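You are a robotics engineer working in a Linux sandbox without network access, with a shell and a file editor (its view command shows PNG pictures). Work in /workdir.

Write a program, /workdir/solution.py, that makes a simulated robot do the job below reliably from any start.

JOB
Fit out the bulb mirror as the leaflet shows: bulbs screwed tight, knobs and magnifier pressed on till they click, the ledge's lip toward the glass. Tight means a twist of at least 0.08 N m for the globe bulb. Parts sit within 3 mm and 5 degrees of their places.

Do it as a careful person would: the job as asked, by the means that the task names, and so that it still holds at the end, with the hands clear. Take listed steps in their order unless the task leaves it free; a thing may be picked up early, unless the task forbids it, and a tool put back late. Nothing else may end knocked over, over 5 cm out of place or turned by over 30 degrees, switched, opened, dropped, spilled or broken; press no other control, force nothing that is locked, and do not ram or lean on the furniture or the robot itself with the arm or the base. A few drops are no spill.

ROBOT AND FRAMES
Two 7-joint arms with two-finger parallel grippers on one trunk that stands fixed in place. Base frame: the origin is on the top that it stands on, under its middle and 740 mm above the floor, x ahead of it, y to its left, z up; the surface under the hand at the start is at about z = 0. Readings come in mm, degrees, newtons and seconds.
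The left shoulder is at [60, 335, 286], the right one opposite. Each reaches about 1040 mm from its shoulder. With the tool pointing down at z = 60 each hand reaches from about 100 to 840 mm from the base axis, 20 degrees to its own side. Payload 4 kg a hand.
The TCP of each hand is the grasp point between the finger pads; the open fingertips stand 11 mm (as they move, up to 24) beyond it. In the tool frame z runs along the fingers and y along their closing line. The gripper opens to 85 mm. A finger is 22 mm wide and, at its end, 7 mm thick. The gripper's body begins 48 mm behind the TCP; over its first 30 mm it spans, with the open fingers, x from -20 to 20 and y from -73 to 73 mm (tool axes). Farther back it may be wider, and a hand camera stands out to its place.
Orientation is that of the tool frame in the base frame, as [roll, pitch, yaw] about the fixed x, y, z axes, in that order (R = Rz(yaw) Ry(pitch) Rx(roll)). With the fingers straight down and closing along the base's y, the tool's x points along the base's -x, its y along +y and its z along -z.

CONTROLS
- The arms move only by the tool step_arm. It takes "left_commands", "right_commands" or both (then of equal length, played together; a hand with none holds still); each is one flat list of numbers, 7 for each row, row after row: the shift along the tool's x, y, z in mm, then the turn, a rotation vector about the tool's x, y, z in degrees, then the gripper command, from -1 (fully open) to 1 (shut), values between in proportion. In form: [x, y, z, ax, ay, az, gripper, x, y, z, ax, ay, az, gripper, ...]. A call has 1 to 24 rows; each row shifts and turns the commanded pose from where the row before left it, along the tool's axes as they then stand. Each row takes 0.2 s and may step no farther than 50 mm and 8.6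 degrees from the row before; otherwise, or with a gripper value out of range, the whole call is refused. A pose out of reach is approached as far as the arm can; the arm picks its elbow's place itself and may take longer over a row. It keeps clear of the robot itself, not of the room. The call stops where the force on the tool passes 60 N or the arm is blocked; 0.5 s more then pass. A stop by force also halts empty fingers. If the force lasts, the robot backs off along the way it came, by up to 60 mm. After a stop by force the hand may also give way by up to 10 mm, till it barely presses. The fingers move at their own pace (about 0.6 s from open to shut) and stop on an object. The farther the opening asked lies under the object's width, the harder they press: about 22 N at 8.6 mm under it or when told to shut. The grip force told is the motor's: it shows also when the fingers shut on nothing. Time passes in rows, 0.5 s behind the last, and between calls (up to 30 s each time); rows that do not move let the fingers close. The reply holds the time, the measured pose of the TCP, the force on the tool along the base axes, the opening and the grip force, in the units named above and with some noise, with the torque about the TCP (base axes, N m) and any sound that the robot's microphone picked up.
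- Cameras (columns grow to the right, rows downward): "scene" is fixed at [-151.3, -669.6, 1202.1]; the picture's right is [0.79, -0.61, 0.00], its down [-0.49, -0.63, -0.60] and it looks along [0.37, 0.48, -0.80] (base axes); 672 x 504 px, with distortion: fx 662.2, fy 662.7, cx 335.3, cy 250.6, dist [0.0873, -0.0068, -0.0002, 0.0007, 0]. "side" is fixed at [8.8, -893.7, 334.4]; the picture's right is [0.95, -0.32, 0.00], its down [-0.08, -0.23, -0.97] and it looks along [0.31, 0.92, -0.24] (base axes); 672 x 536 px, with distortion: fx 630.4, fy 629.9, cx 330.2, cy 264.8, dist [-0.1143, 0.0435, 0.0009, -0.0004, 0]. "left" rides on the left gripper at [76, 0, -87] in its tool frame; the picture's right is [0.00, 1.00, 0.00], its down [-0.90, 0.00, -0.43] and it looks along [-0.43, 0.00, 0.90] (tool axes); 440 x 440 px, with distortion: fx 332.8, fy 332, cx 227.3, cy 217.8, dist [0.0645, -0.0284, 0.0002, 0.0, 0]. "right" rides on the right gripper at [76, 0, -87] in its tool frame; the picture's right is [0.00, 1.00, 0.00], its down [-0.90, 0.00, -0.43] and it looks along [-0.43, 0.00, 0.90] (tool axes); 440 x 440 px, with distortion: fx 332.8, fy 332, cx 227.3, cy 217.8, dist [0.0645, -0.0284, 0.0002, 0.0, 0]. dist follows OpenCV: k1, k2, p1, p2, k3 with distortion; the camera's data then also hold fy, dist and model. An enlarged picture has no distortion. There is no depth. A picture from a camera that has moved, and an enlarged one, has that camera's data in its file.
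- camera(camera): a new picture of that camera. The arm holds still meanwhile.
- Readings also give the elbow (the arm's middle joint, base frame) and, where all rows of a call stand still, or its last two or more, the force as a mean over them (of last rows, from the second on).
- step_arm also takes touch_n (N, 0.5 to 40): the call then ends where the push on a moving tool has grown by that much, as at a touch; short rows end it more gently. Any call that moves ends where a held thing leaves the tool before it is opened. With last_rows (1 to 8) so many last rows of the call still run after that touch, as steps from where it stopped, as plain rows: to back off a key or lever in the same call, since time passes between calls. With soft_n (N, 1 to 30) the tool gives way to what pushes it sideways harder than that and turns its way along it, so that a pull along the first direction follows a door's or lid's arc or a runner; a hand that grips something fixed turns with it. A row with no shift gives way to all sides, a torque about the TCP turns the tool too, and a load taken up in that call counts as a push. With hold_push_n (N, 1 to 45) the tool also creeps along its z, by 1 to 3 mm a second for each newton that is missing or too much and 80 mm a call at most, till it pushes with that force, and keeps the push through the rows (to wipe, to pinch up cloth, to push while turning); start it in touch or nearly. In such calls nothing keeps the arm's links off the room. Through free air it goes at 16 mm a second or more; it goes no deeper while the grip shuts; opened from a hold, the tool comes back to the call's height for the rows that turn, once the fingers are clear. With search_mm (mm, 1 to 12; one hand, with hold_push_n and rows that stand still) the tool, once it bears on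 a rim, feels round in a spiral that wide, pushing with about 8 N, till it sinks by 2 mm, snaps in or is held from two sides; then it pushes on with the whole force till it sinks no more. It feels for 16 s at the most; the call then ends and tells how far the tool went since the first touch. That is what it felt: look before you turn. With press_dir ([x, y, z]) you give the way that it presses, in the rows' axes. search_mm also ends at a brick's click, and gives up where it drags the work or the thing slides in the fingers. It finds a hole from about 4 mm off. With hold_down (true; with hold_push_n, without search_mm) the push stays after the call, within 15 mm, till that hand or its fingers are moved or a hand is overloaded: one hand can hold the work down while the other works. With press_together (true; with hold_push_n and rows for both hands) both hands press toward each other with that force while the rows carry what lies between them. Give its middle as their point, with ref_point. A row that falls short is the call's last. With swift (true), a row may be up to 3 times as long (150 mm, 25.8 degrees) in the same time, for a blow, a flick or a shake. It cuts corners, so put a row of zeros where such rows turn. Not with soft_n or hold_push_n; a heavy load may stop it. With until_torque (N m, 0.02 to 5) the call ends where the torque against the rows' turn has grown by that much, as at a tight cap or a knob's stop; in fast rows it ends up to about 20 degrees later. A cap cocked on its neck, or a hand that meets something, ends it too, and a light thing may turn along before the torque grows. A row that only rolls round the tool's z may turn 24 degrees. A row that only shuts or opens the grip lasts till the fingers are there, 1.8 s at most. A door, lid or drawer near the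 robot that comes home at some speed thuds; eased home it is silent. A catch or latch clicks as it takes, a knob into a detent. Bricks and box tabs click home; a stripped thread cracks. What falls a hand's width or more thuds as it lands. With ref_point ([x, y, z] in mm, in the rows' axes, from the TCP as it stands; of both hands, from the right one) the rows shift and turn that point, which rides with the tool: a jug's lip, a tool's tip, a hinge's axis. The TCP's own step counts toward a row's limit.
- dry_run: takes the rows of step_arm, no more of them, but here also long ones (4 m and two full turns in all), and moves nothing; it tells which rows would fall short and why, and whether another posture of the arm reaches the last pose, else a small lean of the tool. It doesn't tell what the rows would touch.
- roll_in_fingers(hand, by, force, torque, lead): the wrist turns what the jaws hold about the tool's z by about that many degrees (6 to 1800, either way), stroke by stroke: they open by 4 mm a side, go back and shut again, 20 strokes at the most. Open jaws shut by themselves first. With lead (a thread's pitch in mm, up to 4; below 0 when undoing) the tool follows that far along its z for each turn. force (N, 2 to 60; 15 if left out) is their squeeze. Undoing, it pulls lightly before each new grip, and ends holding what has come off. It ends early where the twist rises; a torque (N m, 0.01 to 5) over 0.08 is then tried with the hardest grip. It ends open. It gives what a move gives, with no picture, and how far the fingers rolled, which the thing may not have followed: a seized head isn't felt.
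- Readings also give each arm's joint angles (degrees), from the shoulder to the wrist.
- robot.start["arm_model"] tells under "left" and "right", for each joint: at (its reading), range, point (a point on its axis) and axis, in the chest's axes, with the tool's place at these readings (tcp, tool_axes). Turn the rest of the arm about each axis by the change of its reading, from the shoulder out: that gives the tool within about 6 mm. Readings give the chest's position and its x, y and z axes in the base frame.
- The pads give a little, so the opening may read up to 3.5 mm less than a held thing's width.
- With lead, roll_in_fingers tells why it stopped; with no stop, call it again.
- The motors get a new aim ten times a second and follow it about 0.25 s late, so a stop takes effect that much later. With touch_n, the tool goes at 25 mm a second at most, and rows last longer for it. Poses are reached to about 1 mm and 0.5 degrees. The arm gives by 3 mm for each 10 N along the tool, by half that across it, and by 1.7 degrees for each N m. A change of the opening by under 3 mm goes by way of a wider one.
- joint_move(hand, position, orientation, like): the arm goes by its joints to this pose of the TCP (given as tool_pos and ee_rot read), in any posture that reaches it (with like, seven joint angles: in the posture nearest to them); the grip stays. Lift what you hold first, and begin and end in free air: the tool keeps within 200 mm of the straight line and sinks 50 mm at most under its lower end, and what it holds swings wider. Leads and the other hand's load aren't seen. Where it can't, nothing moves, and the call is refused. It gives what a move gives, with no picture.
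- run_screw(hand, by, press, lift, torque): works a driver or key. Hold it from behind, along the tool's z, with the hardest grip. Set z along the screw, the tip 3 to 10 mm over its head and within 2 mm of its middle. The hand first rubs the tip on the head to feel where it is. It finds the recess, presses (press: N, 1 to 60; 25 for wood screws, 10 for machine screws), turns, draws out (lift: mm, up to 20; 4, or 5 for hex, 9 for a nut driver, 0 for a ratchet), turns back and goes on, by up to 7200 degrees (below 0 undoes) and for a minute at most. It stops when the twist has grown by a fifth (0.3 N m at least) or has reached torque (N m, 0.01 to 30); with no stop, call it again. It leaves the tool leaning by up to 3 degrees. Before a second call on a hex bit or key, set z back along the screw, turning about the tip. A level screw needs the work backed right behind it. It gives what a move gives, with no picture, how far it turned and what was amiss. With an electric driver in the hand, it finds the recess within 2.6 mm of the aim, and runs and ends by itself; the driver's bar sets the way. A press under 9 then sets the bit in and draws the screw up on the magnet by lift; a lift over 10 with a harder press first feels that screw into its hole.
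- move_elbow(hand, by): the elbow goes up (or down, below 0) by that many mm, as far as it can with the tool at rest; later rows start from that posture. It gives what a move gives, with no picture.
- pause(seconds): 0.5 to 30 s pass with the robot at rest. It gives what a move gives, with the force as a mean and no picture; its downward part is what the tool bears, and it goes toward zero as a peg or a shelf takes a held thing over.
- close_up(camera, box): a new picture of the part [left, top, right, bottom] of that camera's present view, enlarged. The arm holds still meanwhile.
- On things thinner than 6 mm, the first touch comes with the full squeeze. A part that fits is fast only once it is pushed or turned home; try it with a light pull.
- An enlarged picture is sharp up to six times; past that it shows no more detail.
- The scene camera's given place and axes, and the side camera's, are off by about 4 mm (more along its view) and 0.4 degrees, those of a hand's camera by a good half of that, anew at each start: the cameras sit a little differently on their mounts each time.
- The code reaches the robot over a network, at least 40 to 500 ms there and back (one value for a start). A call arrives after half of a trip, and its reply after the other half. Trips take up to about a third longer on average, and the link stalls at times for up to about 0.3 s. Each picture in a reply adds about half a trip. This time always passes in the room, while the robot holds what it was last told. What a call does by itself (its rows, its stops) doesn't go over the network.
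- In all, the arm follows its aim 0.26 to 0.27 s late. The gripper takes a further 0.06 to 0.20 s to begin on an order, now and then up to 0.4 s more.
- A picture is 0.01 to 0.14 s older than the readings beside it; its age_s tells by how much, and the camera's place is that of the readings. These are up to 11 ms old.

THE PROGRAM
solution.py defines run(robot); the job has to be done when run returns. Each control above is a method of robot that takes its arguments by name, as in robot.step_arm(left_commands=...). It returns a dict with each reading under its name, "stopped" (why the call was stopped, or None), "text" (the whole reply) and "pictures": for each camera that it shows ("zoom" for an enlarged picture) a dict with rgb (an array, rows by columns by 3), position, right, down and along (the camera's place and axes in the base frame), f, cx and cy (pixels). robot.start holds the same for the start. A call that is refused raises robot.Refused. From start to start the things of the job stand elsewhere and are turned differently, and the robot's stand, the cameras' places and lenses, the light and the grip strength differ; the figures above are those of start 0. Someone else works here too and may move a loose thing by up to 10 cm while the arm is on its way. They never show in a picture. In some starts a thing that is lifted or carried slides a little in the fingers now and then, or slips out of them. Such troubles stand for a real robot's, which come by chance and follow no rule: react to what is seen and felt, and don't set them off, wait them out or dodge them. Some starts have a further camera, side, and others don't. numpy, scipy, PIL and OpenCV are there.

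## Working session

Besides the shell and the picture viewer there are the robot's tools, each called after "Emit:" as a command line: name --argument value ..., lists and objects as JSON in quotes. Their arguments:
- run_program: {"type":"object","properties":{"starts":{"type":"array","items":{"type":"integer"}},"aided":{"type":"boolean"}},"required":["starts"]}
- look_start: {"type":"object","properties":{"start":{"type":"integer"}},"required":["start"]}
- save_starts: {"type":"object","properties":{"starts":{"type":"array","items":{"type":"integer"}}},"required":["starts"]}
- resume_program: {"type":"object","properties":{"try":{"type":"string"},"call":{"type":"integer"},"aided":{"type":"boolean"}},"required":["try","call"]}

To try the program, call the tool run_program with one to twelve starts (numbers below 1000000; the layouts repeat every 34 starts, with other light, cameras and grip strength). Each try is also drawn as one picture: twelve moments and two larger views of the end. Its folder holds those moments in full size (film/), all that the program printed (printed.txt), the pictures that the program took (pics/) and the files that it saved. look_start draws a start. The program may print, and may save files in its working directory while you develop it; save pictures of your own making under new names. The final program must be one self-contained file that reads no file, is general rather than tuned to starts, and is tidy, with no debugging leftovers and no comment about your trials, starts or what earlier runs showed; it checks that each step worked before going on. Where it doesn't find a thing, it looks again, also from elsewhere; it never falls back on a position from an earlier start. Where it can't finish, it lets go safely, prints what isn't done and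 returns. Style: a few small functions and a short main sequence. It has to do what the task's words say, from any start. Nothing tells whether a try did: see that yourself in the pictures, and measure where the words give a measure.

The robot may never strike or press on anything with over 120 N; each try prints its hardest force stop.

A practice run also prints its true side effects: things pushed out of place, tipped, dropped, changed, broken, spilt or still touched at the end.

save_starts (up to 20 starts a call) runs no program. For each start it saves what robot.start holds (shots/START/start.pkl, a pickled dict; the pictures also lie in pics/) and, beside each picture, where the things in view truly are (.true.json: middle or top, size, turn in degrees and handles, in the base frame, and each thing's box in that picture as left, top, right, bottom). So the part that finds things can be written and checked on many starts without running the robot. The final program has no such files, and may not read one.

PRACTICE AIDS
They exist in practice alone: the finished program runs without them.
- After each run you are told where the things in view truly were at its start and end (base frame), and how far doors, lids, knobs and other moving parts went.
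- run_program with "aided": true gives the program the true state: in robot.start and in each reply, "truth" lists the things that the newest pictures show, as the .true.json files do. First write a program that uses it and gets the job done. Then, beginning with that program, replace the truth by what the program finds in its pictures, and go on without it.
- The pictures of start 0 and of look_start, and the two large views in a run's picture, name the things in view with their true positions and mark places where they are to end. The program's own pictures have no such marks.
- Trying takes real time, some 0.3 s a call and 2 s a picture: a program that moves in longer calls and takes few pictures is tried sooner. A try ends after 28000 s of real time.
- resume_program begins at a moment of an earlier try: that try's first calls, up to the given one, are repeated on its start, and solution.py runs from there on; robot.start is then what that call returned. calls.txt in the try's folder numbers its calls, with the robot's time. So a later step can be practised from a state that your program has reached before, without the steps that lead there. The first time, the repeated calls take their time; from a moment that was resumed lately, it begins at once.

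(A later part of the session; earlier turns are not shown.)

```bash
cd /workdir && sed -n '/> fit_out t=1/,/clear_hands/p' runs/013_start11/log.txt | head -90 | cut -c1-300
```

```text
> fit_out t=125 #72 the ledge
> inspect t=125 #72 [337.1,-337.0,8.4]z[0.99,-0.14,-0.04]
    #73 156.2 r step_1  p=[289.8,-531.7,298.8] r=[-180.0,0.3,-34.8] F=[-0.1,-1.3,0.8] w=85.2 J=[-31,1,11,107,-0,72,7] 
    #75 161.6 l step_21  p=[286.3,529.8,297.2] r=[179.8,0.0,35.1] F=[-0.2,0.3,0.5] w=85.0 J=[-51,1,-10,108,-0,72,7] 
    #77 166.2 r step_18  p=[391.2,-306.7,164.3] r=[179.9,15.0,29.8] F=[0.3,-0.6,-0.5] w=85.2 J=[-1,25,-13,107,11,64,12] 
    #78 166.2 r close  p=[391.2,-306.7,164.3] r=[179.9,15.0,29.8] F=[0.3,-0.6,-0.5] w=85.2 J=[-1,25,-13,107,11,64,12] 
    #80 171.1 r step_18  p=[350.8,-394.9,163.8] r=[-179.9,15.0,-74.9] F=[-0.3,0.7,0.9] w=85.2 J=[-17,17,10,119,-17,56,-37] 
    #81 171.1 r close  p=[350.8,-394.9,163.8] r=[-179.9,15.0,-74.9] F=[-0.3,0.7,0.9] w=85.2 J=[-17,17,10,119,-17,56,-37] 
< inspect cpu 3.1 ledge [337.1,-337.0,8.2]z[0.99,-0.14,0.01] T89.7 true [336.0, -337.0, 13.0] yaw 82.0 T90 err [1.0,-0.0,-0.3]
> plan t=171 #81 
< plan cpu 0.8 ['r 3.9 lean0 rel90 hand', 'r 3.9 lean0 rel90 hand']
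> pick_up t=171 #81 
    #83 178.8 r step_20  p=[349.7,-338.9,95.5] r=[-179.9,-0.2,-7.9] F=[0.4,-0.6,0.3] w=85.2 J=[-5,20,-3,132,2,28,-8] 
    #84 178.8 r close  p=[349.7,-338.9,95.5] r=[-179.9,-0.2,-7.9] F=[0.4,-0.6,0.3] w=85.2 J=[-5,20,-3,132,2,28,-8] 
  agreement[pick_up] 0.81 ledge [337.1,-337.0,8.2]z[0.99,-0.14,0.01] T89.7 true [336.0, -337.0, 13.0] yaw 82.0 T90 err [1.0,-0.0,-0.3]
    #85 179.7 r step_1  p=[350.0,-339.0,96.0] r=[-179.9,-0.4,-8.0] F=[-0.8,-0.4,0.7] w=85.2 J=[-5,20,-3,132,2,28,-8] 
    #86 180.6 r step_1  p=[348.9,-339.7,62.0] r=[179.6,-0.4,-8.0] F=[0.0,-0.5,0.8] w=85.2 J=[-3,25,-2,135,4,20,-10] 
    #87 182.6 r step_7 {'touch_n': 4} p=[351.5,-337.9,27.3] r=[-179.9,-0.3,-8.0] F=[-0.4,-0.1,0.7] w=85.2 J=[-3,32,-2,136,4,12,-10] 
    #88 183.4 r step_1  p=[349.6,-337.9,23.6] r=[179.6,-0.3,-7.9] F=[0.2,-0.3,-0.7] w=85.2 J=[-2,32,-1,136,4,11,-10] 
    #89 184.9 r step_1  p=[350.0,-337.9,23.9] r=[179.6,-0.3,-7.9] F=[-0.1,0.8,0.1] w=69.8 J=[-2,32,-1,136,4,11,-10] 
    #90 186.3 r step_4  p=[350.0,-338.0,84.1] r=[179.6,-0.3,-7.9] F=[-0.2,0.3,-0.7] w=69.8 J=[-3,22,-2,133,3,25,-10] 
> hand_over t=186 #90 
    #91 186.3 r close  p=[350.0,-338.0,84.1] r=[179.6,-0.3,-7.9] F=[-0.2,0.3,-0.7] w=69.8 J=[-3,22,-2,133,3,25,-10] 
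  fit[refit_load] ag=0.83 d=[-0.3,-0.5,-1.4,0.2,0.4,-0.2] ledge [335.7,-336.4,67.8]z[0.99,-0.13,0.00] T89.8 true [336.0, -336.0, 73.0] yaw 82.0 T90 err [-0.3,-0.4,-0.7]
    #92 187.7 l step_1  p=[287.0,529.4,296.8] r=[179.9,0.1,35.0] F=[0.0,0.4,0.4] w=29.5 J=[-51,1,-10,108,0,72,6] 
    #94 193.6 r step_24  p=[392.1,-39.5,216.9] r=[-168.0,-38.4,108.0] F=[-0.2,-0.2,-0.3] w=69.8 J=[-11,39,-43,95,-15,63,93] 
    #95 195.0 r step_4  p=[390.8,-3.2,222.6] r=[-179.9,-45.1,129.8] F=[-0.3,0.6,-0.6] w=69.8 J=[-9,46,-49,90,-13,65,105] 
    #97 200.9 l step_24  p=[348.5,118.9,314.5] r=[-138.3,-5.2,-127.4] F=[0.1,0.3,0.1] w=29.9 J=[5,-18,-14,134,-42,30,136] 
    #98 202.1 l step_3  p=[320.2,82.1,315.4] r=[-135.1,0.0,-139.9] F=[0.6,-1.1,-0.1] w=29.9 J=[14,-19,-13,136,-49,27,150] 
    #99 202.1 r close  p=[390.8,-3.3,222.6] r=[-179.8,-45.1,129.8] F=[0.6,0.0,-1.0] w=69.8 J=[-9,46,-49,90,-13,65,105] 
  fit[refit_load] ag=0.70 d=[-0.3,-0.2,-1.1,0.1,0.1,-0.3] ledge [390.8,-2.5,200.0]z[-0.46,0.54,0.71] T45.2 true [392.0, -5.0, 205.0] yaw -140.0 T45 err [0.8,0.1,-1.8]
    #100 207.8 l step_3  p=[358.9,34.7,254.8] r=[-134.9,0.0,-139.9] F=[0.0,0.5,0.3] w=29.9 J=[102,-5,61,140,52,-4,48] 
    #101 210.2 l step_9 {'touch_n': 5} p=[380.2,10.7,222.4] r=[-134.8,0.0,-139.9] F=[-0.9,-0.7,0.0] w=29.9 J=[95,13,65,140,64,-25,33] 
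    #102 211.0 l step_1  p=[379.9,9.2,222.3] r=[-134.9,0.7,-139.9] F=[-0.3,0.4,-0.4] w=29.9 J=[96,13,66,140,63,-24,34] 
    #103 212.4 l step_1  p=[380.0,8.9,222.5] r=[-135.0,0.6,-139.8] F=[0.8,-0.2,1.2] w=13.3 J=[96,13,65,139,64,-24,33] 
    #104 213.7 r step_1  p=[390.9,-2.8,222.4] r=[180.0,-44.9,129.8] F=[0.6,1.1,0.1] w=85.2 J=[-9,45,-49,90,-13,64,105] 
    #105 215.5 r step_6  p=[450.5,-73.6,312.7] r=[180.0,-44.9,129.7] F=[0.1,-0.4,-0.4] w=85.2 J=[-15,43,-49,73,-12,86,104] 
> place t=216 #105 
    #107 221.4 r step_24  p=[306.2,-517.1,299.7] r=[-178.3,0.8,-27.9] F=[0.1,0.2,0.7] w=85.2 J=[-44,2,-5,106,-1,73,11] 
    #108 222.5 r step_2  p=[291.7,-528.8,300.3] r=[179.9,-0.2,-35.1] F=[-0.5,0.0,-0.6] w=85.2 J=[-45,1,-4,107,0,72,6] 
    #110 230.4 l step_24  p=[318.4,-88.6,182.1] r=[178.3,-0.7,1.0] F=[0.4,-0.3,0.4] w=13.3 J=[52,31,-9,90,5,58,-64] 
    #111 231.6 l step_3  p=[314.4,-92.0,124.6] r=[179.5,0.5,7.4] F=[0.1,0.1,0.2] w=13.3 J=[53,36,-8,92,6,52,-71] 
    #112 231.6 l close  p=[314.4,-92.0,124.6] r=[179.5,0.5,7.4] F=[0.1,0.1,0.2] w=13.3 J=[53,36,-8,92,6,52,-71] 
  fit[refit_load] ag=0.65 d=[-2.7,0.2,-4.4,0.2,3.0,-0.3] ledge [311.4,-97.0,93.3]z[0.05,0.01,1.00] T3.2 true [314.0, -91.0, 98.0] yaw 7.0 T1 err [-3.1,-1.6,-4.7]
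    #113 231.6 l close  p=[314.4,-92.0,124.6] r=[179.5,0.5,7.4] F=[0.1,0.1,0.2] w=13.3 J=[53,36,-8,92,6,52,-71] 
  fit[refit_frame] ag=0.81 d=[-0.0,0.2,-0.2,0.0,-0.0,-0.0] frame [300.2,11.9,39.2]z[-0.00,-0.00,1.00] T0.0 true [300.0, 7.0, 29.0] yaw 8.0 T0 err [0.9,-0.1,-0.8]
> insert t=232 #113 [315.6,-91.5,78.1]z[0.05,0.00,-1.00]
    #114 233.0 l step_2  p=[315.7,-90.8,96.1] r=[179.9,-2.5,7.4] F=[-0.2,0.3,0.2] w=13.3 J=[56,38,-6,95,8,46,-74] 
    #115 233.8 l step_1  p=[315.6,-91.7,96.1] r=[179.8,-3.0,7.4] F=[0.5,0.4,-0.3] w=13.3 J=[57,38,-6,95,9,46,-75] 
    #116 235.4 l step_7 {'touch_n': 4} p=[316.8,-91.8,87.2] r=[179.4,-2.9,7.7] F=[0.1,-1.9,0.4] w=13.3 J=[56,38,-6,96,9,44,-75] ["stopped in row 5 (left hand): the force on the tool changed by as much as was asked; the commanded pose now lies on the row's line,as far along as th"]
    #117 237.2 l step_6 {'hold_push_n': 10} p=[315.8,-91.9,85.7] r=[179.3,-3.3,7.6] F=[-2.8,-0.3,9.2] w=13.3 J=[57,38,-5,96,9,44,-75] 
< insert cpu 0.0 in=False off=[0.2,-0.4,7.6]
    #118 238.8 l step_4  p=[316.6,-91.8,109.9] r=[179.4,-2.8,7.6] F=[-0.6,0.1,0.8] w=13.3 J=[56,36,-6,95,8,48,-74] 
    #120 242.4 l step_12  p=[315.1,-88.1,129.7] r=[179.8,-2.4,7.6] F=[-0.2,-1.0,0.1] w=13.3 J=[56,35,-6,94,7,51,-73] 
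    #121 242.4 l close  p=[315.1,-88.1,129.7] r=[179.8,-2.4,7.6] F=[-0.2,-1.0,0.1] w=13.3 J=[56,35,-6,94,7,51,-73] 
  fit[refit_load] ag=0.65 d=[-0.1,-0.1,-4.0,0.6,-0.6,-0.3] ledge [313.5,-92.9,94.2]z[-0.00,-0.01,1.00] T0.9 true [316.0, -87.0, 100.0] yaw 8.0 T5 err [-3.0,-1.4,-5.7]
    #122 242.4 l close  p=[315.1,-88.1,129.7] r=[179.8,-2.4,7.6] F=[-0.2,-1.0,0.1] w=13.3 J=[56,35,-6,94,7,51,-73] 
  fit[refit_frame] ag=0.78 d=[0.1,-0.2,-0.1,-0.0,-0.0,0.0] frame [300.4,11.7,39.1]z[-0.00,-0.00,1.00] T0.0 true [300.0, 7.0, 29.0] yaw 8.0 T0 err [1.0,-0.3,-0.9]
> insert t=242 #122 [316.3,-91.1,82.0]z[0.04,-0.01,-1.00]
    #123 243.8 l step_2  p=[316.4,-92.4,100.9] r=[179.2,-2.4,8.1] F=[0.0,0.5,0.0] w=13.3 J=[56,37,-6,95,7,46,-74] 
    #124 244.6 l step_1  p=[316.6,-92.1,99.9] r=[178.8,-1.8,8.1] F=[0.6,-0.5,0.3] w=13.3 J=[55,37,-6,95,7,46,-73] 
    #125 245.4 l step_1  p=[316.3,-91.3,100.3] r=[179.2,-2.3,8.1] F=[-1.2,0.6,-0.4] w=13.3 J=[56,37,-6,95,7,46,-74] 
    #126 247.2 l step_8 {'touch_n': 4} p=[316.7,-92.2,91.2] r=[179.3,-1.9,7.6] F=[0.1,-0.4,1.1] w=13.3 J=[56,38,-6,96,7,45,-73] ["stopped in row 6 (left hand): the force on the tool changed by as much as was asked; the commanded pose now lies on the row's line,as far along as th"]
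    #127 249.0 l step_6 {'hold_push_n': 10} p=[315.5,-93.2,89.0] r=[179.1,-2.1,7.5] F=[-3.9,0.5,9.7] w=13.3 J=[56,38,-6,96,7,45,-73] 
< insert cpu 0.0 in=False off=[-0.8,-2.1,7.0]
    #128 250.4 l step_4  p=[315.4,-91.4,114.2] r=[179.1,-2.1,7.5] F=[-0.2,-0.2,-0.2] w=13.3 J=[56,36,-6,95,7,48,-73] 
    #130 254.0 l step_12  p=[317.9,-91.1,132.2] r=[178.9,-1.8,8.0] F=[0.6,-0.4,0.2] w=13.3 J=[55,34,-6,94,6,51,-72] 
    #131 254.0 l close  p=[317.9,-91.1,132.2] r=[178.9,-1.8,8.0] F=[0.6,-0.4,0.2] w=13.3 J=[55,34,-6,94,6,51,-72] 
  fit[refit_load] ag=0.66 d=[-0.3,-0.0,-0.9,0.3,-2.1,0.0] ledge [315.8,-96.5,95.9]z[-0.03,-0.01,1.00] T1.9 true [320.0, -90.0, 103.0] yaw 8.0 T7 err [-4.8,-2.1,-7.1]
    #132 254.0 l close  p=[317.9,-91.1,132.2] r=[178.9,-1.8,8.0] F=[0.6,-0.4,0.2] w=13.3 J=[55,34,-6,94,6,51,-72] 
  fit[refit_frame] ag=0.80 d=[0.1,0.0,-0.1,0.0,0.0,-0.1] frame [300.5,11.7,39.0]z[-0.00,-0.00,1.00] T0.0 true [300.0, 7.0, 29.0] yaw 8.0 T0 err [1.1,-0.2,-1.0]
> insert t=254 #132 [317.9,-90.6,82.7]z[0.00,-0.02,-1.00]
    #133 255.6 l step_3  p=[318.6,-91.4,101.7] r=[178.6,-0.1,8.3] F=[1.0,-0.3,0.1] w=13.3 J=[54,38,-7,95,5,47,-71] 
    #134 256.5 l step_1  p=[317.6,-90.5,102.0] r=[178.6,-0.1,7.8] F=[0.0,0.2,0.2] w=13.3 J=[54,37,-7,95,5,47,-70] 
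    #135 258.3 l step_8 {'touch_n': 4} p=[317.6,-91.6,90.2] r=[178.4,-0.1,7.8] F=[0.3,-2.1,0.4] w=13.3 J=[54,38,-7,96,5,45,-70] ["stopped in row 6 (left hand): the force on the tool changed by as much as was asked; the commanded pose now lies on the row's line,as far along as th"]
    #136 260.1 l step_6 {'hold_push_n': 10} p=[315.9,-92.2,87.7] r=[178.7,-0.2,7.7] F=[-2.8,-1.0,9.0] w=13.3 J=[54,39,-6,96,5,45,-71] 
< insert cpu 0.0 in=False off=[-2.0,-1.6,5.0]
    #137 261.6 l step_4  p=[317.9,-90.7,112.8] r=[178.7,-0.1,7.7] F=[0.5,0.2,0.1] w=13.3 J=[54,36,-7,94,5,48,-70] 
    #139 265.1 l step_12  p=[317.6,-91.2,132.9] r=[179.0,0.1,7.7] F=[-0.2,0.8,-0.9] w=13.3 J=[54,35,-7,92,4,52,-70] 
    #140 265.1 l close  p=[317.6,-91.2,132.9] r=[179.0,0.1,7.7] F=[-0.2,0.8,-0.9] w=13.3 J=[54,35,-7,92,4,52,-70] 
  fit[refit_load] ag=0.63 d=[1.1,-0.0,0.5,0.0,-3.6,0.1] ledge [315.4,-96.6,97.2]z[-0.06,-0.01,1.00] T3.6 true [320.0, -91.0, 104.0] yaw 8.0 T8 err [-5.2,-1.1,-6.8]
    #141 265.1 l close  p=[317.6,-91.2,132.9] r=[179.0,0.1,7.7] F=[-0.2,0.8,-0.9] w=13.3 J=[54,35,-7,92,4,52,-70] 
  fit[refit_frame] ag=0.81 d=[-0.1,0.1,-0.1,0.0,-0.0,0.0] frame [300.4,11.8,38.9]z[-0.00,-0.00,1.00] T0.0 true [300.0, 7.0, 29.0] yaw 8.0 T0 err [1.1,-0.1,-1.1]
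> insert t=265 #141 [319.0,-90.4,81.8]z[-0.06,-0.03,-1.00]
    #142 266.8 l step_3  p=[318.9,-90.7,101.2] r=[178.7,3.7,8.2] F=[-0.5,-0.4,0.2] w=13.3 J=[51,38,-8,93,2,49,-66] 
    #143 268.6 l step_8 {'touch_n': 4} p=[318.7,-90.8,89.7] r=[178.2,3.6,8.2] F=[0.3,-2.5,0.2] w=13.3 J=[50,39,-8,94,2,47,-66] ["stopped in row 6 (left hand): the force on the tool changed by as much as was asked; the commanded pose now lies on the row's line,as far along as th"]
    #144 270.4 l step_6 {'hold_push_n': 10} p=[317.6,-91.3,87.8] r=[178.2,3.4,8.1] F=[-4.5,-0.2,10.5] w=13.3 J=[51,39,-8,94,2,46,-66] 
< insert cpu 0.0 in=False off=[-1.4,-0.9,6.0]
    #145 271.9 l step_4  p=[319.5,-89.8,112.3] r=[178.8,3.8,8.1] F=[-0.2,0.4,0.5] w=13.3 J=[50,38,-8,92,1,51,-66] 
< place TROUBLE the ledge does not go in
```

```bash
cd /workdir; cat build.sh; wc -l src/*; ls dev runs
```

```text
#!/bin/bash
# ./build.sh            -> final solution.py ;  ./build.sh dev/trace.py [dev/x.py] -> with dev additions
cd /workdir; cat src/*.py "$@" > solution.py; python3 -c "import ast;ast.parse(open('solution.py').read())" && wc -l solution.py
   77 src/10_geometry.py
   79 src/20_shapes.py
   52 src/25_hand.py
  162 src/30_vision.py
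  173 src/35_finding.py
  150 src/40_arms.py
  149 src/50_planning.py
  145 src/60_work.py
  225 src/70_skills.py
 1212 total
dev:
base.py
e1.py
e2.py
e3.py
e4.py
e5.py
e6.py
e7.py
e8.py
e9.py
off.py
t1.py
t2.py
t3.py
t4.py
t5.py
t6.py
t7.py
t8.py
t9.py
trace.py

runs:
003_start0
004_start4
005_start4
006_start4
007_start4
008_start35
008_start37
008_start39
008_start40
008_start42
008_start44
008_start47
008_start48
008_start54
008_start58
008_start63
008_start67
009_start4
010_start14
011_start14
011_start4
012_start14
013_start11
013_start31
013_start4
```

```bash
cd /workdir; cat src/10_geometry.py src/20_shapes.py src/25_hand.py src/30_vision.py
```

```text
"""Fits out the bulb mirror in the leaflet's order: ledge, knobs, magnifier, left bulbs, right bulbs.

Lengths are in mm and angles in degrees. A pose is a 4 x 4 matrix, in the base frame unless said otherwise.
"""
from collections import namedtuple
from functools import lru_cache
from itertools import islice, product

import cv2
import numpy as np
from scipy import ndimage
from scipy.spatial import ConvexHull
from scipy.spatial.transform import Rotation

X, Y, Z = np.eye(3)


class Trouble(Exception):
    """A step did not work out."""


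# ---------------------------------------------------------------- poses

def pose(position=(0, 0, 0), axes=np.eye(3)):
    matrix = np.eye(4)
    matrix[:3, :3], matrix[:3, 3] = axes, position
    return matrix


def shift(x=0, y=0, z=0):
    return pose((x, y, z))


def turn(x=0, y=0, z=0):
    return pose(axes=cv2.Rodrigues(np.radians([x, y, z]))[0])


def nudge(six):
    """The pose for a shift and a rotation vector."""
    return pose(six[:3], turn(*six[3:])[:3, :3])


def difference(start, end):
    """The shift and the rotation vector, in the axes of start, that lead to end."""
    step = inv(start) @ end
    return np.r_[step[:3, 3], Rotation.from_matrix(step[:3, :3]).as_rotvec(degrees=True)]


def inv(matrix):
    return np.linalg.inv(matrix)


def apply(matrix, points):
    return np.asarray(points) @ matrix[:3, :3].T + matrix[:3, 3]


def raised(matrix, height):
    return shift(z=height) @ matrix


def norm(vectors):
    return np.linalg.norm(vectors, axis=-1)


def unit(vectors):
    return vectors / np.maximum(norm(vectors), 1e-9)[..., None]


def angle(a, b):
    return np.degrees(np.arccos(np.clip(np.dot(unit(a), unit(b)), -1, 1)))


def tipped(start, end):
    """The shortest turn that takes one direction to another."""
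    aside = np.cross(start, [0.1, 0.7, 0.3]) * 1e-9
    axis = np.cross(start, end) + aside
    return turn(*axis / norm(axis) * angle(start, end))


# ---------------------------------------------------------------- shapes

def box(xs, ys, zs):
    return np.array(list(product(xs, ys, zs)), float)


def lathe(*profile, at=(0, 0), sides=36):
    """The corners of a body of revolution about z, from pairs of radius and height."""
    around = np.linspace(0, 2 * np.pi, sides, endpoint=False)
    return np.array([(at[0] + r * np.cos(a), at[1] + r * np.sin(a), z) for r, z in profile for a in around])


def directions(count):
    """Unit vectors spread evenly over the sphere."""
    z = np.linspace(-1, 1, 2 * count + 1)[1::2]
    around = np.arange(count) * np.pi * (3 - 5 ** 0.5)
    return np.c_[np.sqrt(1 - z * z) * np.cos(around), np.sqrt(1 - z * z) * np.sin(around), z]


class Shape:
    """A body of convex pieces. A camera knows it by its flat marks and, if it has a tint, by its outline."""

    def __init__(self, name, pieces, marks=(), tint=None):
        self.name, self.pieces, self.marks, self.tint = name, pieces, marks, tint
        self.corners = np.vstack(pieces)


class Thing:
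    def __init__(self, shape, where):
        self.shape, self.pose = shape, where

    @property
    def centre(self):
        return self.pose[:3, 3]

    def pieces(self):
        return [apply(self.pose, piece) for piece in self.shape.pieces]


# The frame's origin lies on its top face, with y toward the top of the mirror.
SLOT = (0, -109)
KNOB_PINS = [(-75, -109), (75, -109)]
MAGNIFIER_PIN = (55, 65)
SOCKETS = [(x, y) for x in (-125, 125) for y in (5, -75, 85)]
FRAME = Shape("frame",
              [box((-160, 160), (-135, 125), (-34, 0))]
              + [lathe((8, 0), (3, 12), at=pin, sides=8) for pin in KNOB_PINS + [MAGNIFIER_PIN]]
              + [lathe((15, 0), (15, 4), at=socket, sides=8) for socket in SOCKETS],
              [lathe((15, 4), at=socket) for socket in SOCKETS]
              + [lathe((8, 2), at=pin) for pin in KNOB_PINS + [MAGNIFIER_PIN]]
              + [box((-35.5, 35.5), (-112.1, -105.9), [0]), box((-91.7, 91.7), (-82.8, 110.7), [0.7])])

# The work board carries the bulb holder and a low rack.
BOARD = Shape("work board",
              [box((-170, 170), (-450, 450), (-6, 0)), box((-106, 106), (222, 358), (0, 21)),
               box((91, 109), (-330, -270), (0, 10))],
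              [box((-170, 170), (-450, 450), [0]), box((-106, 106), (222, 358), [21])]
              + [lathe((7.5, 21), at=hole) for hole in product((-76, 0, 76), (252, 328))])

# The leaflet leans back from its foot, with the wall behind it.
SHEET = np.vstack([box([0], (-210, 210), [2]), box([150], (-210, 210), [262])])
LEAFLET = Shape("leaflet", [np.vstack([SHEET, box([190], (-210, 210), (0, 265))]),
                            box((185, 400), (-800, 800), (0, 900))], [SHEET])

TRUNK = Shape("trunk", [lathe((47, 0), (47, 45)), lathe((35, 45), (35, 85)), box((-105, 75), (-25, 25), (85, 105)),
                        np.vstack([lathe((17, 105)), lathe((17, 900), at=(-160, 0))])]
              + [lathe((47, 0), (47, 340), at=(60, y)) for y in (-330, 330)])

KNOB = Shape("knob", [lathe((13.3, -10), (14, -9), (14, 8.5), (12.5, 10))], tint="gold")
MAGNIFIER = Shape("magnifier", [lathe((26, -9), (27, -8), (27, 7.5), (26, 9))], [lathe((24, 9))], tint="any")

# The bulb's origin is the middle of its globe; the ledge's is that of its plate, with y toward the lip's side.
GLOBE = 19.9
STEM = [(12.7, -15.5), (10.7, -31.5), (6.8, -31.6), (6.8, -48.5), (3.5, -51.5)]
BULB = Shape("bulb", [directions(400) * GLOBE, lathe(*STEM[:2]), lathe(*STEM[2:])], tint="any")
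LEDGE = Shape("ledge", [np.vstack([box(*(np.outer([34.1, 1.6, 22.1] + 0.9 * axis, (-1, 1)))) for axis in (X, Y, Z)]),
                        box((-35, 35), (1, 11.5), (19, 23))], tint="gold")


def fingertip(width):
    """How far the fingertips stand beyond the TCP at that opening."""
    return 10.9 + 55 * (np.sqrt(1 - (width / 114.3 - 0.089) ** 2) - 0.756)


def finger_pieces(width):
    """The pieces of both fingers in the tool's axes, each with eight corners."""
    tip, inner = fingertip(width), width / 2
    pad = box((-11, 11), (inner, inner + 7.5), (tip - 38, tip))
    back = box((-11, 11), (inner + 7, inner + 14), (tip - 45, tip - 6))
    link = box((-18, 18), (inner + 2, inner + 33), (0, tip - 38))
    link[::2] = box((-20, 20), (5, 64 + width / 8), [-58 - width / 5])
    return [piece * [1, side, 1] for piece in (pad, back, link) for side in (-1, 1)]


# The gripper's body, the camera with its mount, and the wrist.
BODY = [box((-22, 22), (-40, 40), (-100, -48)), box((-40, 40), (-66, 66), (-100, -70)),
        box((-58, 103), (-18, 18), (-137, -80)), box((-48, 83), (-50, 50), (-171, -134)),
        box((-48, 48), (-48, 48), (-360, -171))]


@lru_cache(None)
def skin(*widths):
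    """Points all over the hand, with the fingers at these openings and a little room around the body."""
    body = [piece + 4 * np.sign(piece - piece.mean(axis=0)) for piece in BODY]
    points = []
    for piece in [piece for width in widths for piece in finger_pieces(width)] + body:
        corners = piece.reshape(2, 2, 2, 3)
        counts = [norm(np.diff(corners, axis=k)).max() // 13 + 2 for k in range(3)]
        grid = ndimage.zoom(corners, [count / 2 for count in counts] + [1], order=1, mode="nearest")
        points.append(grid[~ndimage.binary_erosion(np.ones(grid.shape[:3]))])
    return np.vstack(points)


def opening_for(width):
    return min(width + 16, 85)


# A grip is the tool's pose in the part's axes, with the part's width between the pads.
Grip = namedtuple("Grip", "pose width")


def grips(width, depth, centre=(0, 0, 0), azimuths=range(0, 360, 10), tilts=range(-180, 180, 10)):
    """Grips that close across the part's z axis, with the fingertips that far past the centre."""
    return [Grip(shift(*centre) @ turn(z=azimuth) @ turn(y=tilt) @ turn(x=180) @ shift(z=depth - fingertip(width)), width)
            for azimuth, tilt in product(azimuths, tilts)]


GRIPS = {KNOB: grips(28, 5), MAGNIFIER: grips(54, 5), BULB: grips(40, 14),
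         LEDGE: grips(14, 10, (0, 4.5, 13), (0, 180), (0, -15, 15)) + grips(70, 3, (0, 0, 13), (90, 270))}


# ---------------------------------------------------------------- seeing

def tints_of(rgb):
    """The picture as it is, and channels in which gold and pink reach about 100."""
    r, g, b = np.moveaxis(rgb, -1, 0)
    return {"any": rgb, "gold": 125 * (np.minimum(r, g) - b) / (g + 20), "pink": 750 * ((r + b) / 2 - g) / (g + 20)}


def camera_of(picture):
    return pose(picture["position"], np.c_[picture["right"], picture["down"], picture["along"]])


class View:
    """A picture of a hand's camera, with the parts masked that the own fingers hide."""

    def __init__(self, picture, arm):
        self.arm, self.tool = arm, arm.pose
        self.f, self.middle = picture["f"], np.array([picture["cx"], picture["cy"]])
        self.given = camera_of(picture)
        self.tints = tints_of(cv2.GaussianBlur(picture["rgb"].astype(np.float32), (0, 0), 0.8))
        self.free = np.ones(picture["rgb"].shape[:2], np.float32)
        self.hide(apply(self.tool, piece) for piece in finger_pieces(arm.width))

    @property
    def camera(self):
        return self.given @ nudge(self.arm.mount)

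    def pixels(self, points, matrix=None):
        """Where points show in the picture, and their depth; matrix takes them to the camera's axes."""
        local = apply(inv(self.camera) if matrix is None else matrix, points)
        depth = np.maximum(local[..., 2], 1)
        return self.middle + self.f * local[..., :2] / depth[..., None], depth

    def rays(self, pixels):
        return unit(np.c_[(pixels - self.middle) / self.f, np.ones(len(pixels))]) @ self.camera[:3, :3].T

    def hide(self, pieces):
        for piece in pieces:
            hull = cv2.convexHull(np.clip(self.pixels(piece)[0], -9000, 9000).astype(np.int32))
            cv2.fillConvexPoly(self.free, hull, 0)
            cv2.polylines(self.free, [hull], True, 0, 5)

    def sees(self, pixels):
        return sample(self.free, pixels, 0)[..., 0] > 0.99

    def grain(self):
        """For each pixel the direction across its edge, as a complex number of twice the angle and size up to 1."""
        slopes = [cv2.Sobel(self.tints["any"], -1, 1 - k, k) / 4 for k in (0, 1)]
        doubled = ((slopes[0] + 1j * slopes[1]) ** 2).sum(axis=2)
        return self.free * doubled / (abs(doubled) + 150)


def sample(image, pixels, outside=np.nan):
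    flat = pixels.reshape(-1, 2).astype(np.float32)
    rows = np.resize(flat, (len(flat) // 1000 + 1, 1000, 2))
    values = cv2.remap(image, rows, None, cv2.INTER_LINEAR, borderValue=[outside] * 4).reshape(rows.size // 2, -1)
    return values[:len(flat)].reshape(*pixels.shape[:-1], values.shape[1])


def outline(view, pieces, matrix, solid):
    """Points along the visible outline of convex pieces, with their pixels and outward normals there."""
    hulls = []
    for piece in pieces:
        pixels, depth = view.pixels(piece, matrix)
        if depth.min() > 20:
            order = cv2.convexHull(pixels.astype(np.float32), returnPoints=False)[:, 0]
            order = np.r_[order, order[0]]
            hulls.append((piece[order], pixels[order[:-1]], unit(np.diff(pixels[order], axis=0)[:, ::-1] * [1, -1])))
    found = [np.zeros((0, 7))]
    for ring, _, normals in hulls:
        run = np.r_[0, np.cumsum(norm(np.diff(ring, axis=0)))]
        steps = np.arange(1, run[-1], max(2, run[-1] / 120))
        points = np.c_[tuple(np.interp(steps, run, column) for column in ring.T)]
        pixels, depth = view.pixels(points, matrix)
        normals = normals[np.searchsorted(run, steps, "right") - 1]
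        beside = pixels + normals * (view.f / depth)[:, None]
        keep = view.sees(pixels)
        for other, vertices, outward in hulls:
            if solid and other is not ring:
                keep &= (beside @ outward.T - (vertices * outward).sum(axis=1)).max(axis=1) > 0
        found.append(np.c_[points, pixels, normals][keep])
    return np.vstack(found)


def edges(view, shape, matrix, span):
    """For the shape's lines: points, the edge nearby (pixel, normal), how clear it is (0 to 1), and how far off."""
    eye = inv(matrix)[:3, 3]
    marks = [mark for mark in shape.marks if (eye[2] - mark[0, 2]) * (mark[0, 2] + 0.1) > 0]
    lines = np.vstack([outline(view, shape.pieces if shape.tint else [], matrix, True),
                       outline(view, marks, matrix, False)])
    points, pixels, normals = np.split(lines, [3, 5], axis=1)
    scale = view.f / view.pixels(points, matrix)[1]
    offsets = np.maximum(span * scale, 2.5)[:, None] * np.linspace(-1, 1, 21)
    probes = pixels[:, None] + offsets[..., None] * normals[:, None]
    image, step = view.tints[shape.tint or "any"], (normals * np.maximum(offsets[:, 11:12], 1))[:, None]
    across, along = (np.nan_to_num(sample(image, probes - way) - sample(image, probes + way))
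                     for way in (step, step[..., ::-1] * [1, -1]))
    rise = across[..., 0] if shape.tint == "gold" else norm(across)
    rise = np.maximum(rise - norm(along), 0) * view.sees(probes)
    peaks = (rise[:, 1:-1] >= rise[:, :-2]) & (rise[:, 1:-1] > rise[:, 2:])
    merit = peaks * np.sqrt(rise[:, 1:-1]) * (1 - 0.6 * np.linspace(-0.9, 0.9, 19) ** 2)
    rows, best = np.arange(len(points)), merit.argmax(axis=1) + 1
    before, top, after = (rise[rows, best + k] for k in (-1, 0, 1))
    between = np.clip((after - before) / (2 * (2 * top - before - after) + 1e-6), -0.5, 0.5)
    off = offsets[rows, best] + between * offsets[:, 11]
    clear = peaks[rows, best - 1] * top ** 2 / (top ** 2 + 64)
    return points, pixels + off[:, None] * normals, normals, clear, abs(off) / np.maximum(scale, 1)


def adjust(views, shape, place, sigma, spans):
    """Fits the numbers, each expected within sigma of 0, that place(numbers, view) turns into a pose in a camera."""
    def gaps(numbers):
        found = [np.zeros(0)]
        for view, (points, targets, normals, _, _) in zip(views, seen):
            pixels, depth = view.pixels(points, place(numbers, view))
            found.append(((pixels - targets) * normals).sum(axis=1) * depth / view.f / (span / 4))
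        return np.concatenate(found)

    numbers, prior = np.zeros(len(sigma)), np.diag(1 / np.square(sigma))
    for span in spans:
        seen = [edges(view, shape, place(numbers, view), span) for view in views]
        trust = np.concatenate([[]] + [clear / np.sqrt(len(clear) + 1) for *_, clear, _ in seen])
        gap = gaps(numbers)
        slopes = np.array([(gaps(numbers + 0.01 * row) - gap) / 0.01 for row in np.eye(len(sigma))])
        step = np.zeros(len(sigma))
        for width in (9, 4, 2, 1, 1):
            weighted = slopes * trust / (1 + (gap + step @ slopes) ** 2 / width)
            step = -np.linalg.solve(weighted @ slopes.T + prior, weighted @ gap + prior @ numbers)
        numbers = numbers + step
    return numbers


def agreement(views, shape, where):
    """The share of the shape's visible lines that lie on edges in the pictures."""
    seen = [edges(view, shape, inv(view.camera) @ where, 2) for view in views]
    return sum(clear[off < 1].sum() for *_, clear, off in seen) / (sum(len(off) for *_, off in seen) + 15)


def fit(views, shape, guess, sigma=(8, 8, 8, 15, 15, 15), spans=(7, 5, 3.5, 2.5, 1.5, 1), axes=np.eye(3)):
    """The pose near the guess that fits the pictures best, and its agreement; sigma is meant along the axes."""
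    pivot = pose(guess[:3, 3], axes)
    before, after = {view: inv(view.camera) @ pivot for view in views}, inv(pivot) @ guess
    six = adjust(views, shape, lambda six, view: before[view] @ nudge(six) @ after, sigma, spans)
    where = pivot @ nudge(six) @ after
    return where, agreement(views, shape, where)


def calibrate(views, frame):
    """Finds how the cameras really sit on the hands, from views of the frame from several sides."""
    arms = list(dict.fromkeys(view.arm for view in views))

    def place(numbers, view):
        mount = view.arm.mount + numbers[6 + 6 * arms.index(view.arm):][:6]
        return inv(view.given @ nudge(mount)) @ frame.pose @ nudge(numbers[:6])

    sigma = [9] * 6 + [3, 3, 4, 0.4, 0.4, 0.4] * len(arms)
    numbers = adjust(views, FRAME, place, sigma, (7, 5, 3, 2, 1.2, 1, 0.8)).reshape(-1, 6)
    frame.pose = frame.pose @ nudge(numbers[0])
    for arm, mount in zip(arms, numbers[1:]):
        arm.mount = arm.mount + mount
```

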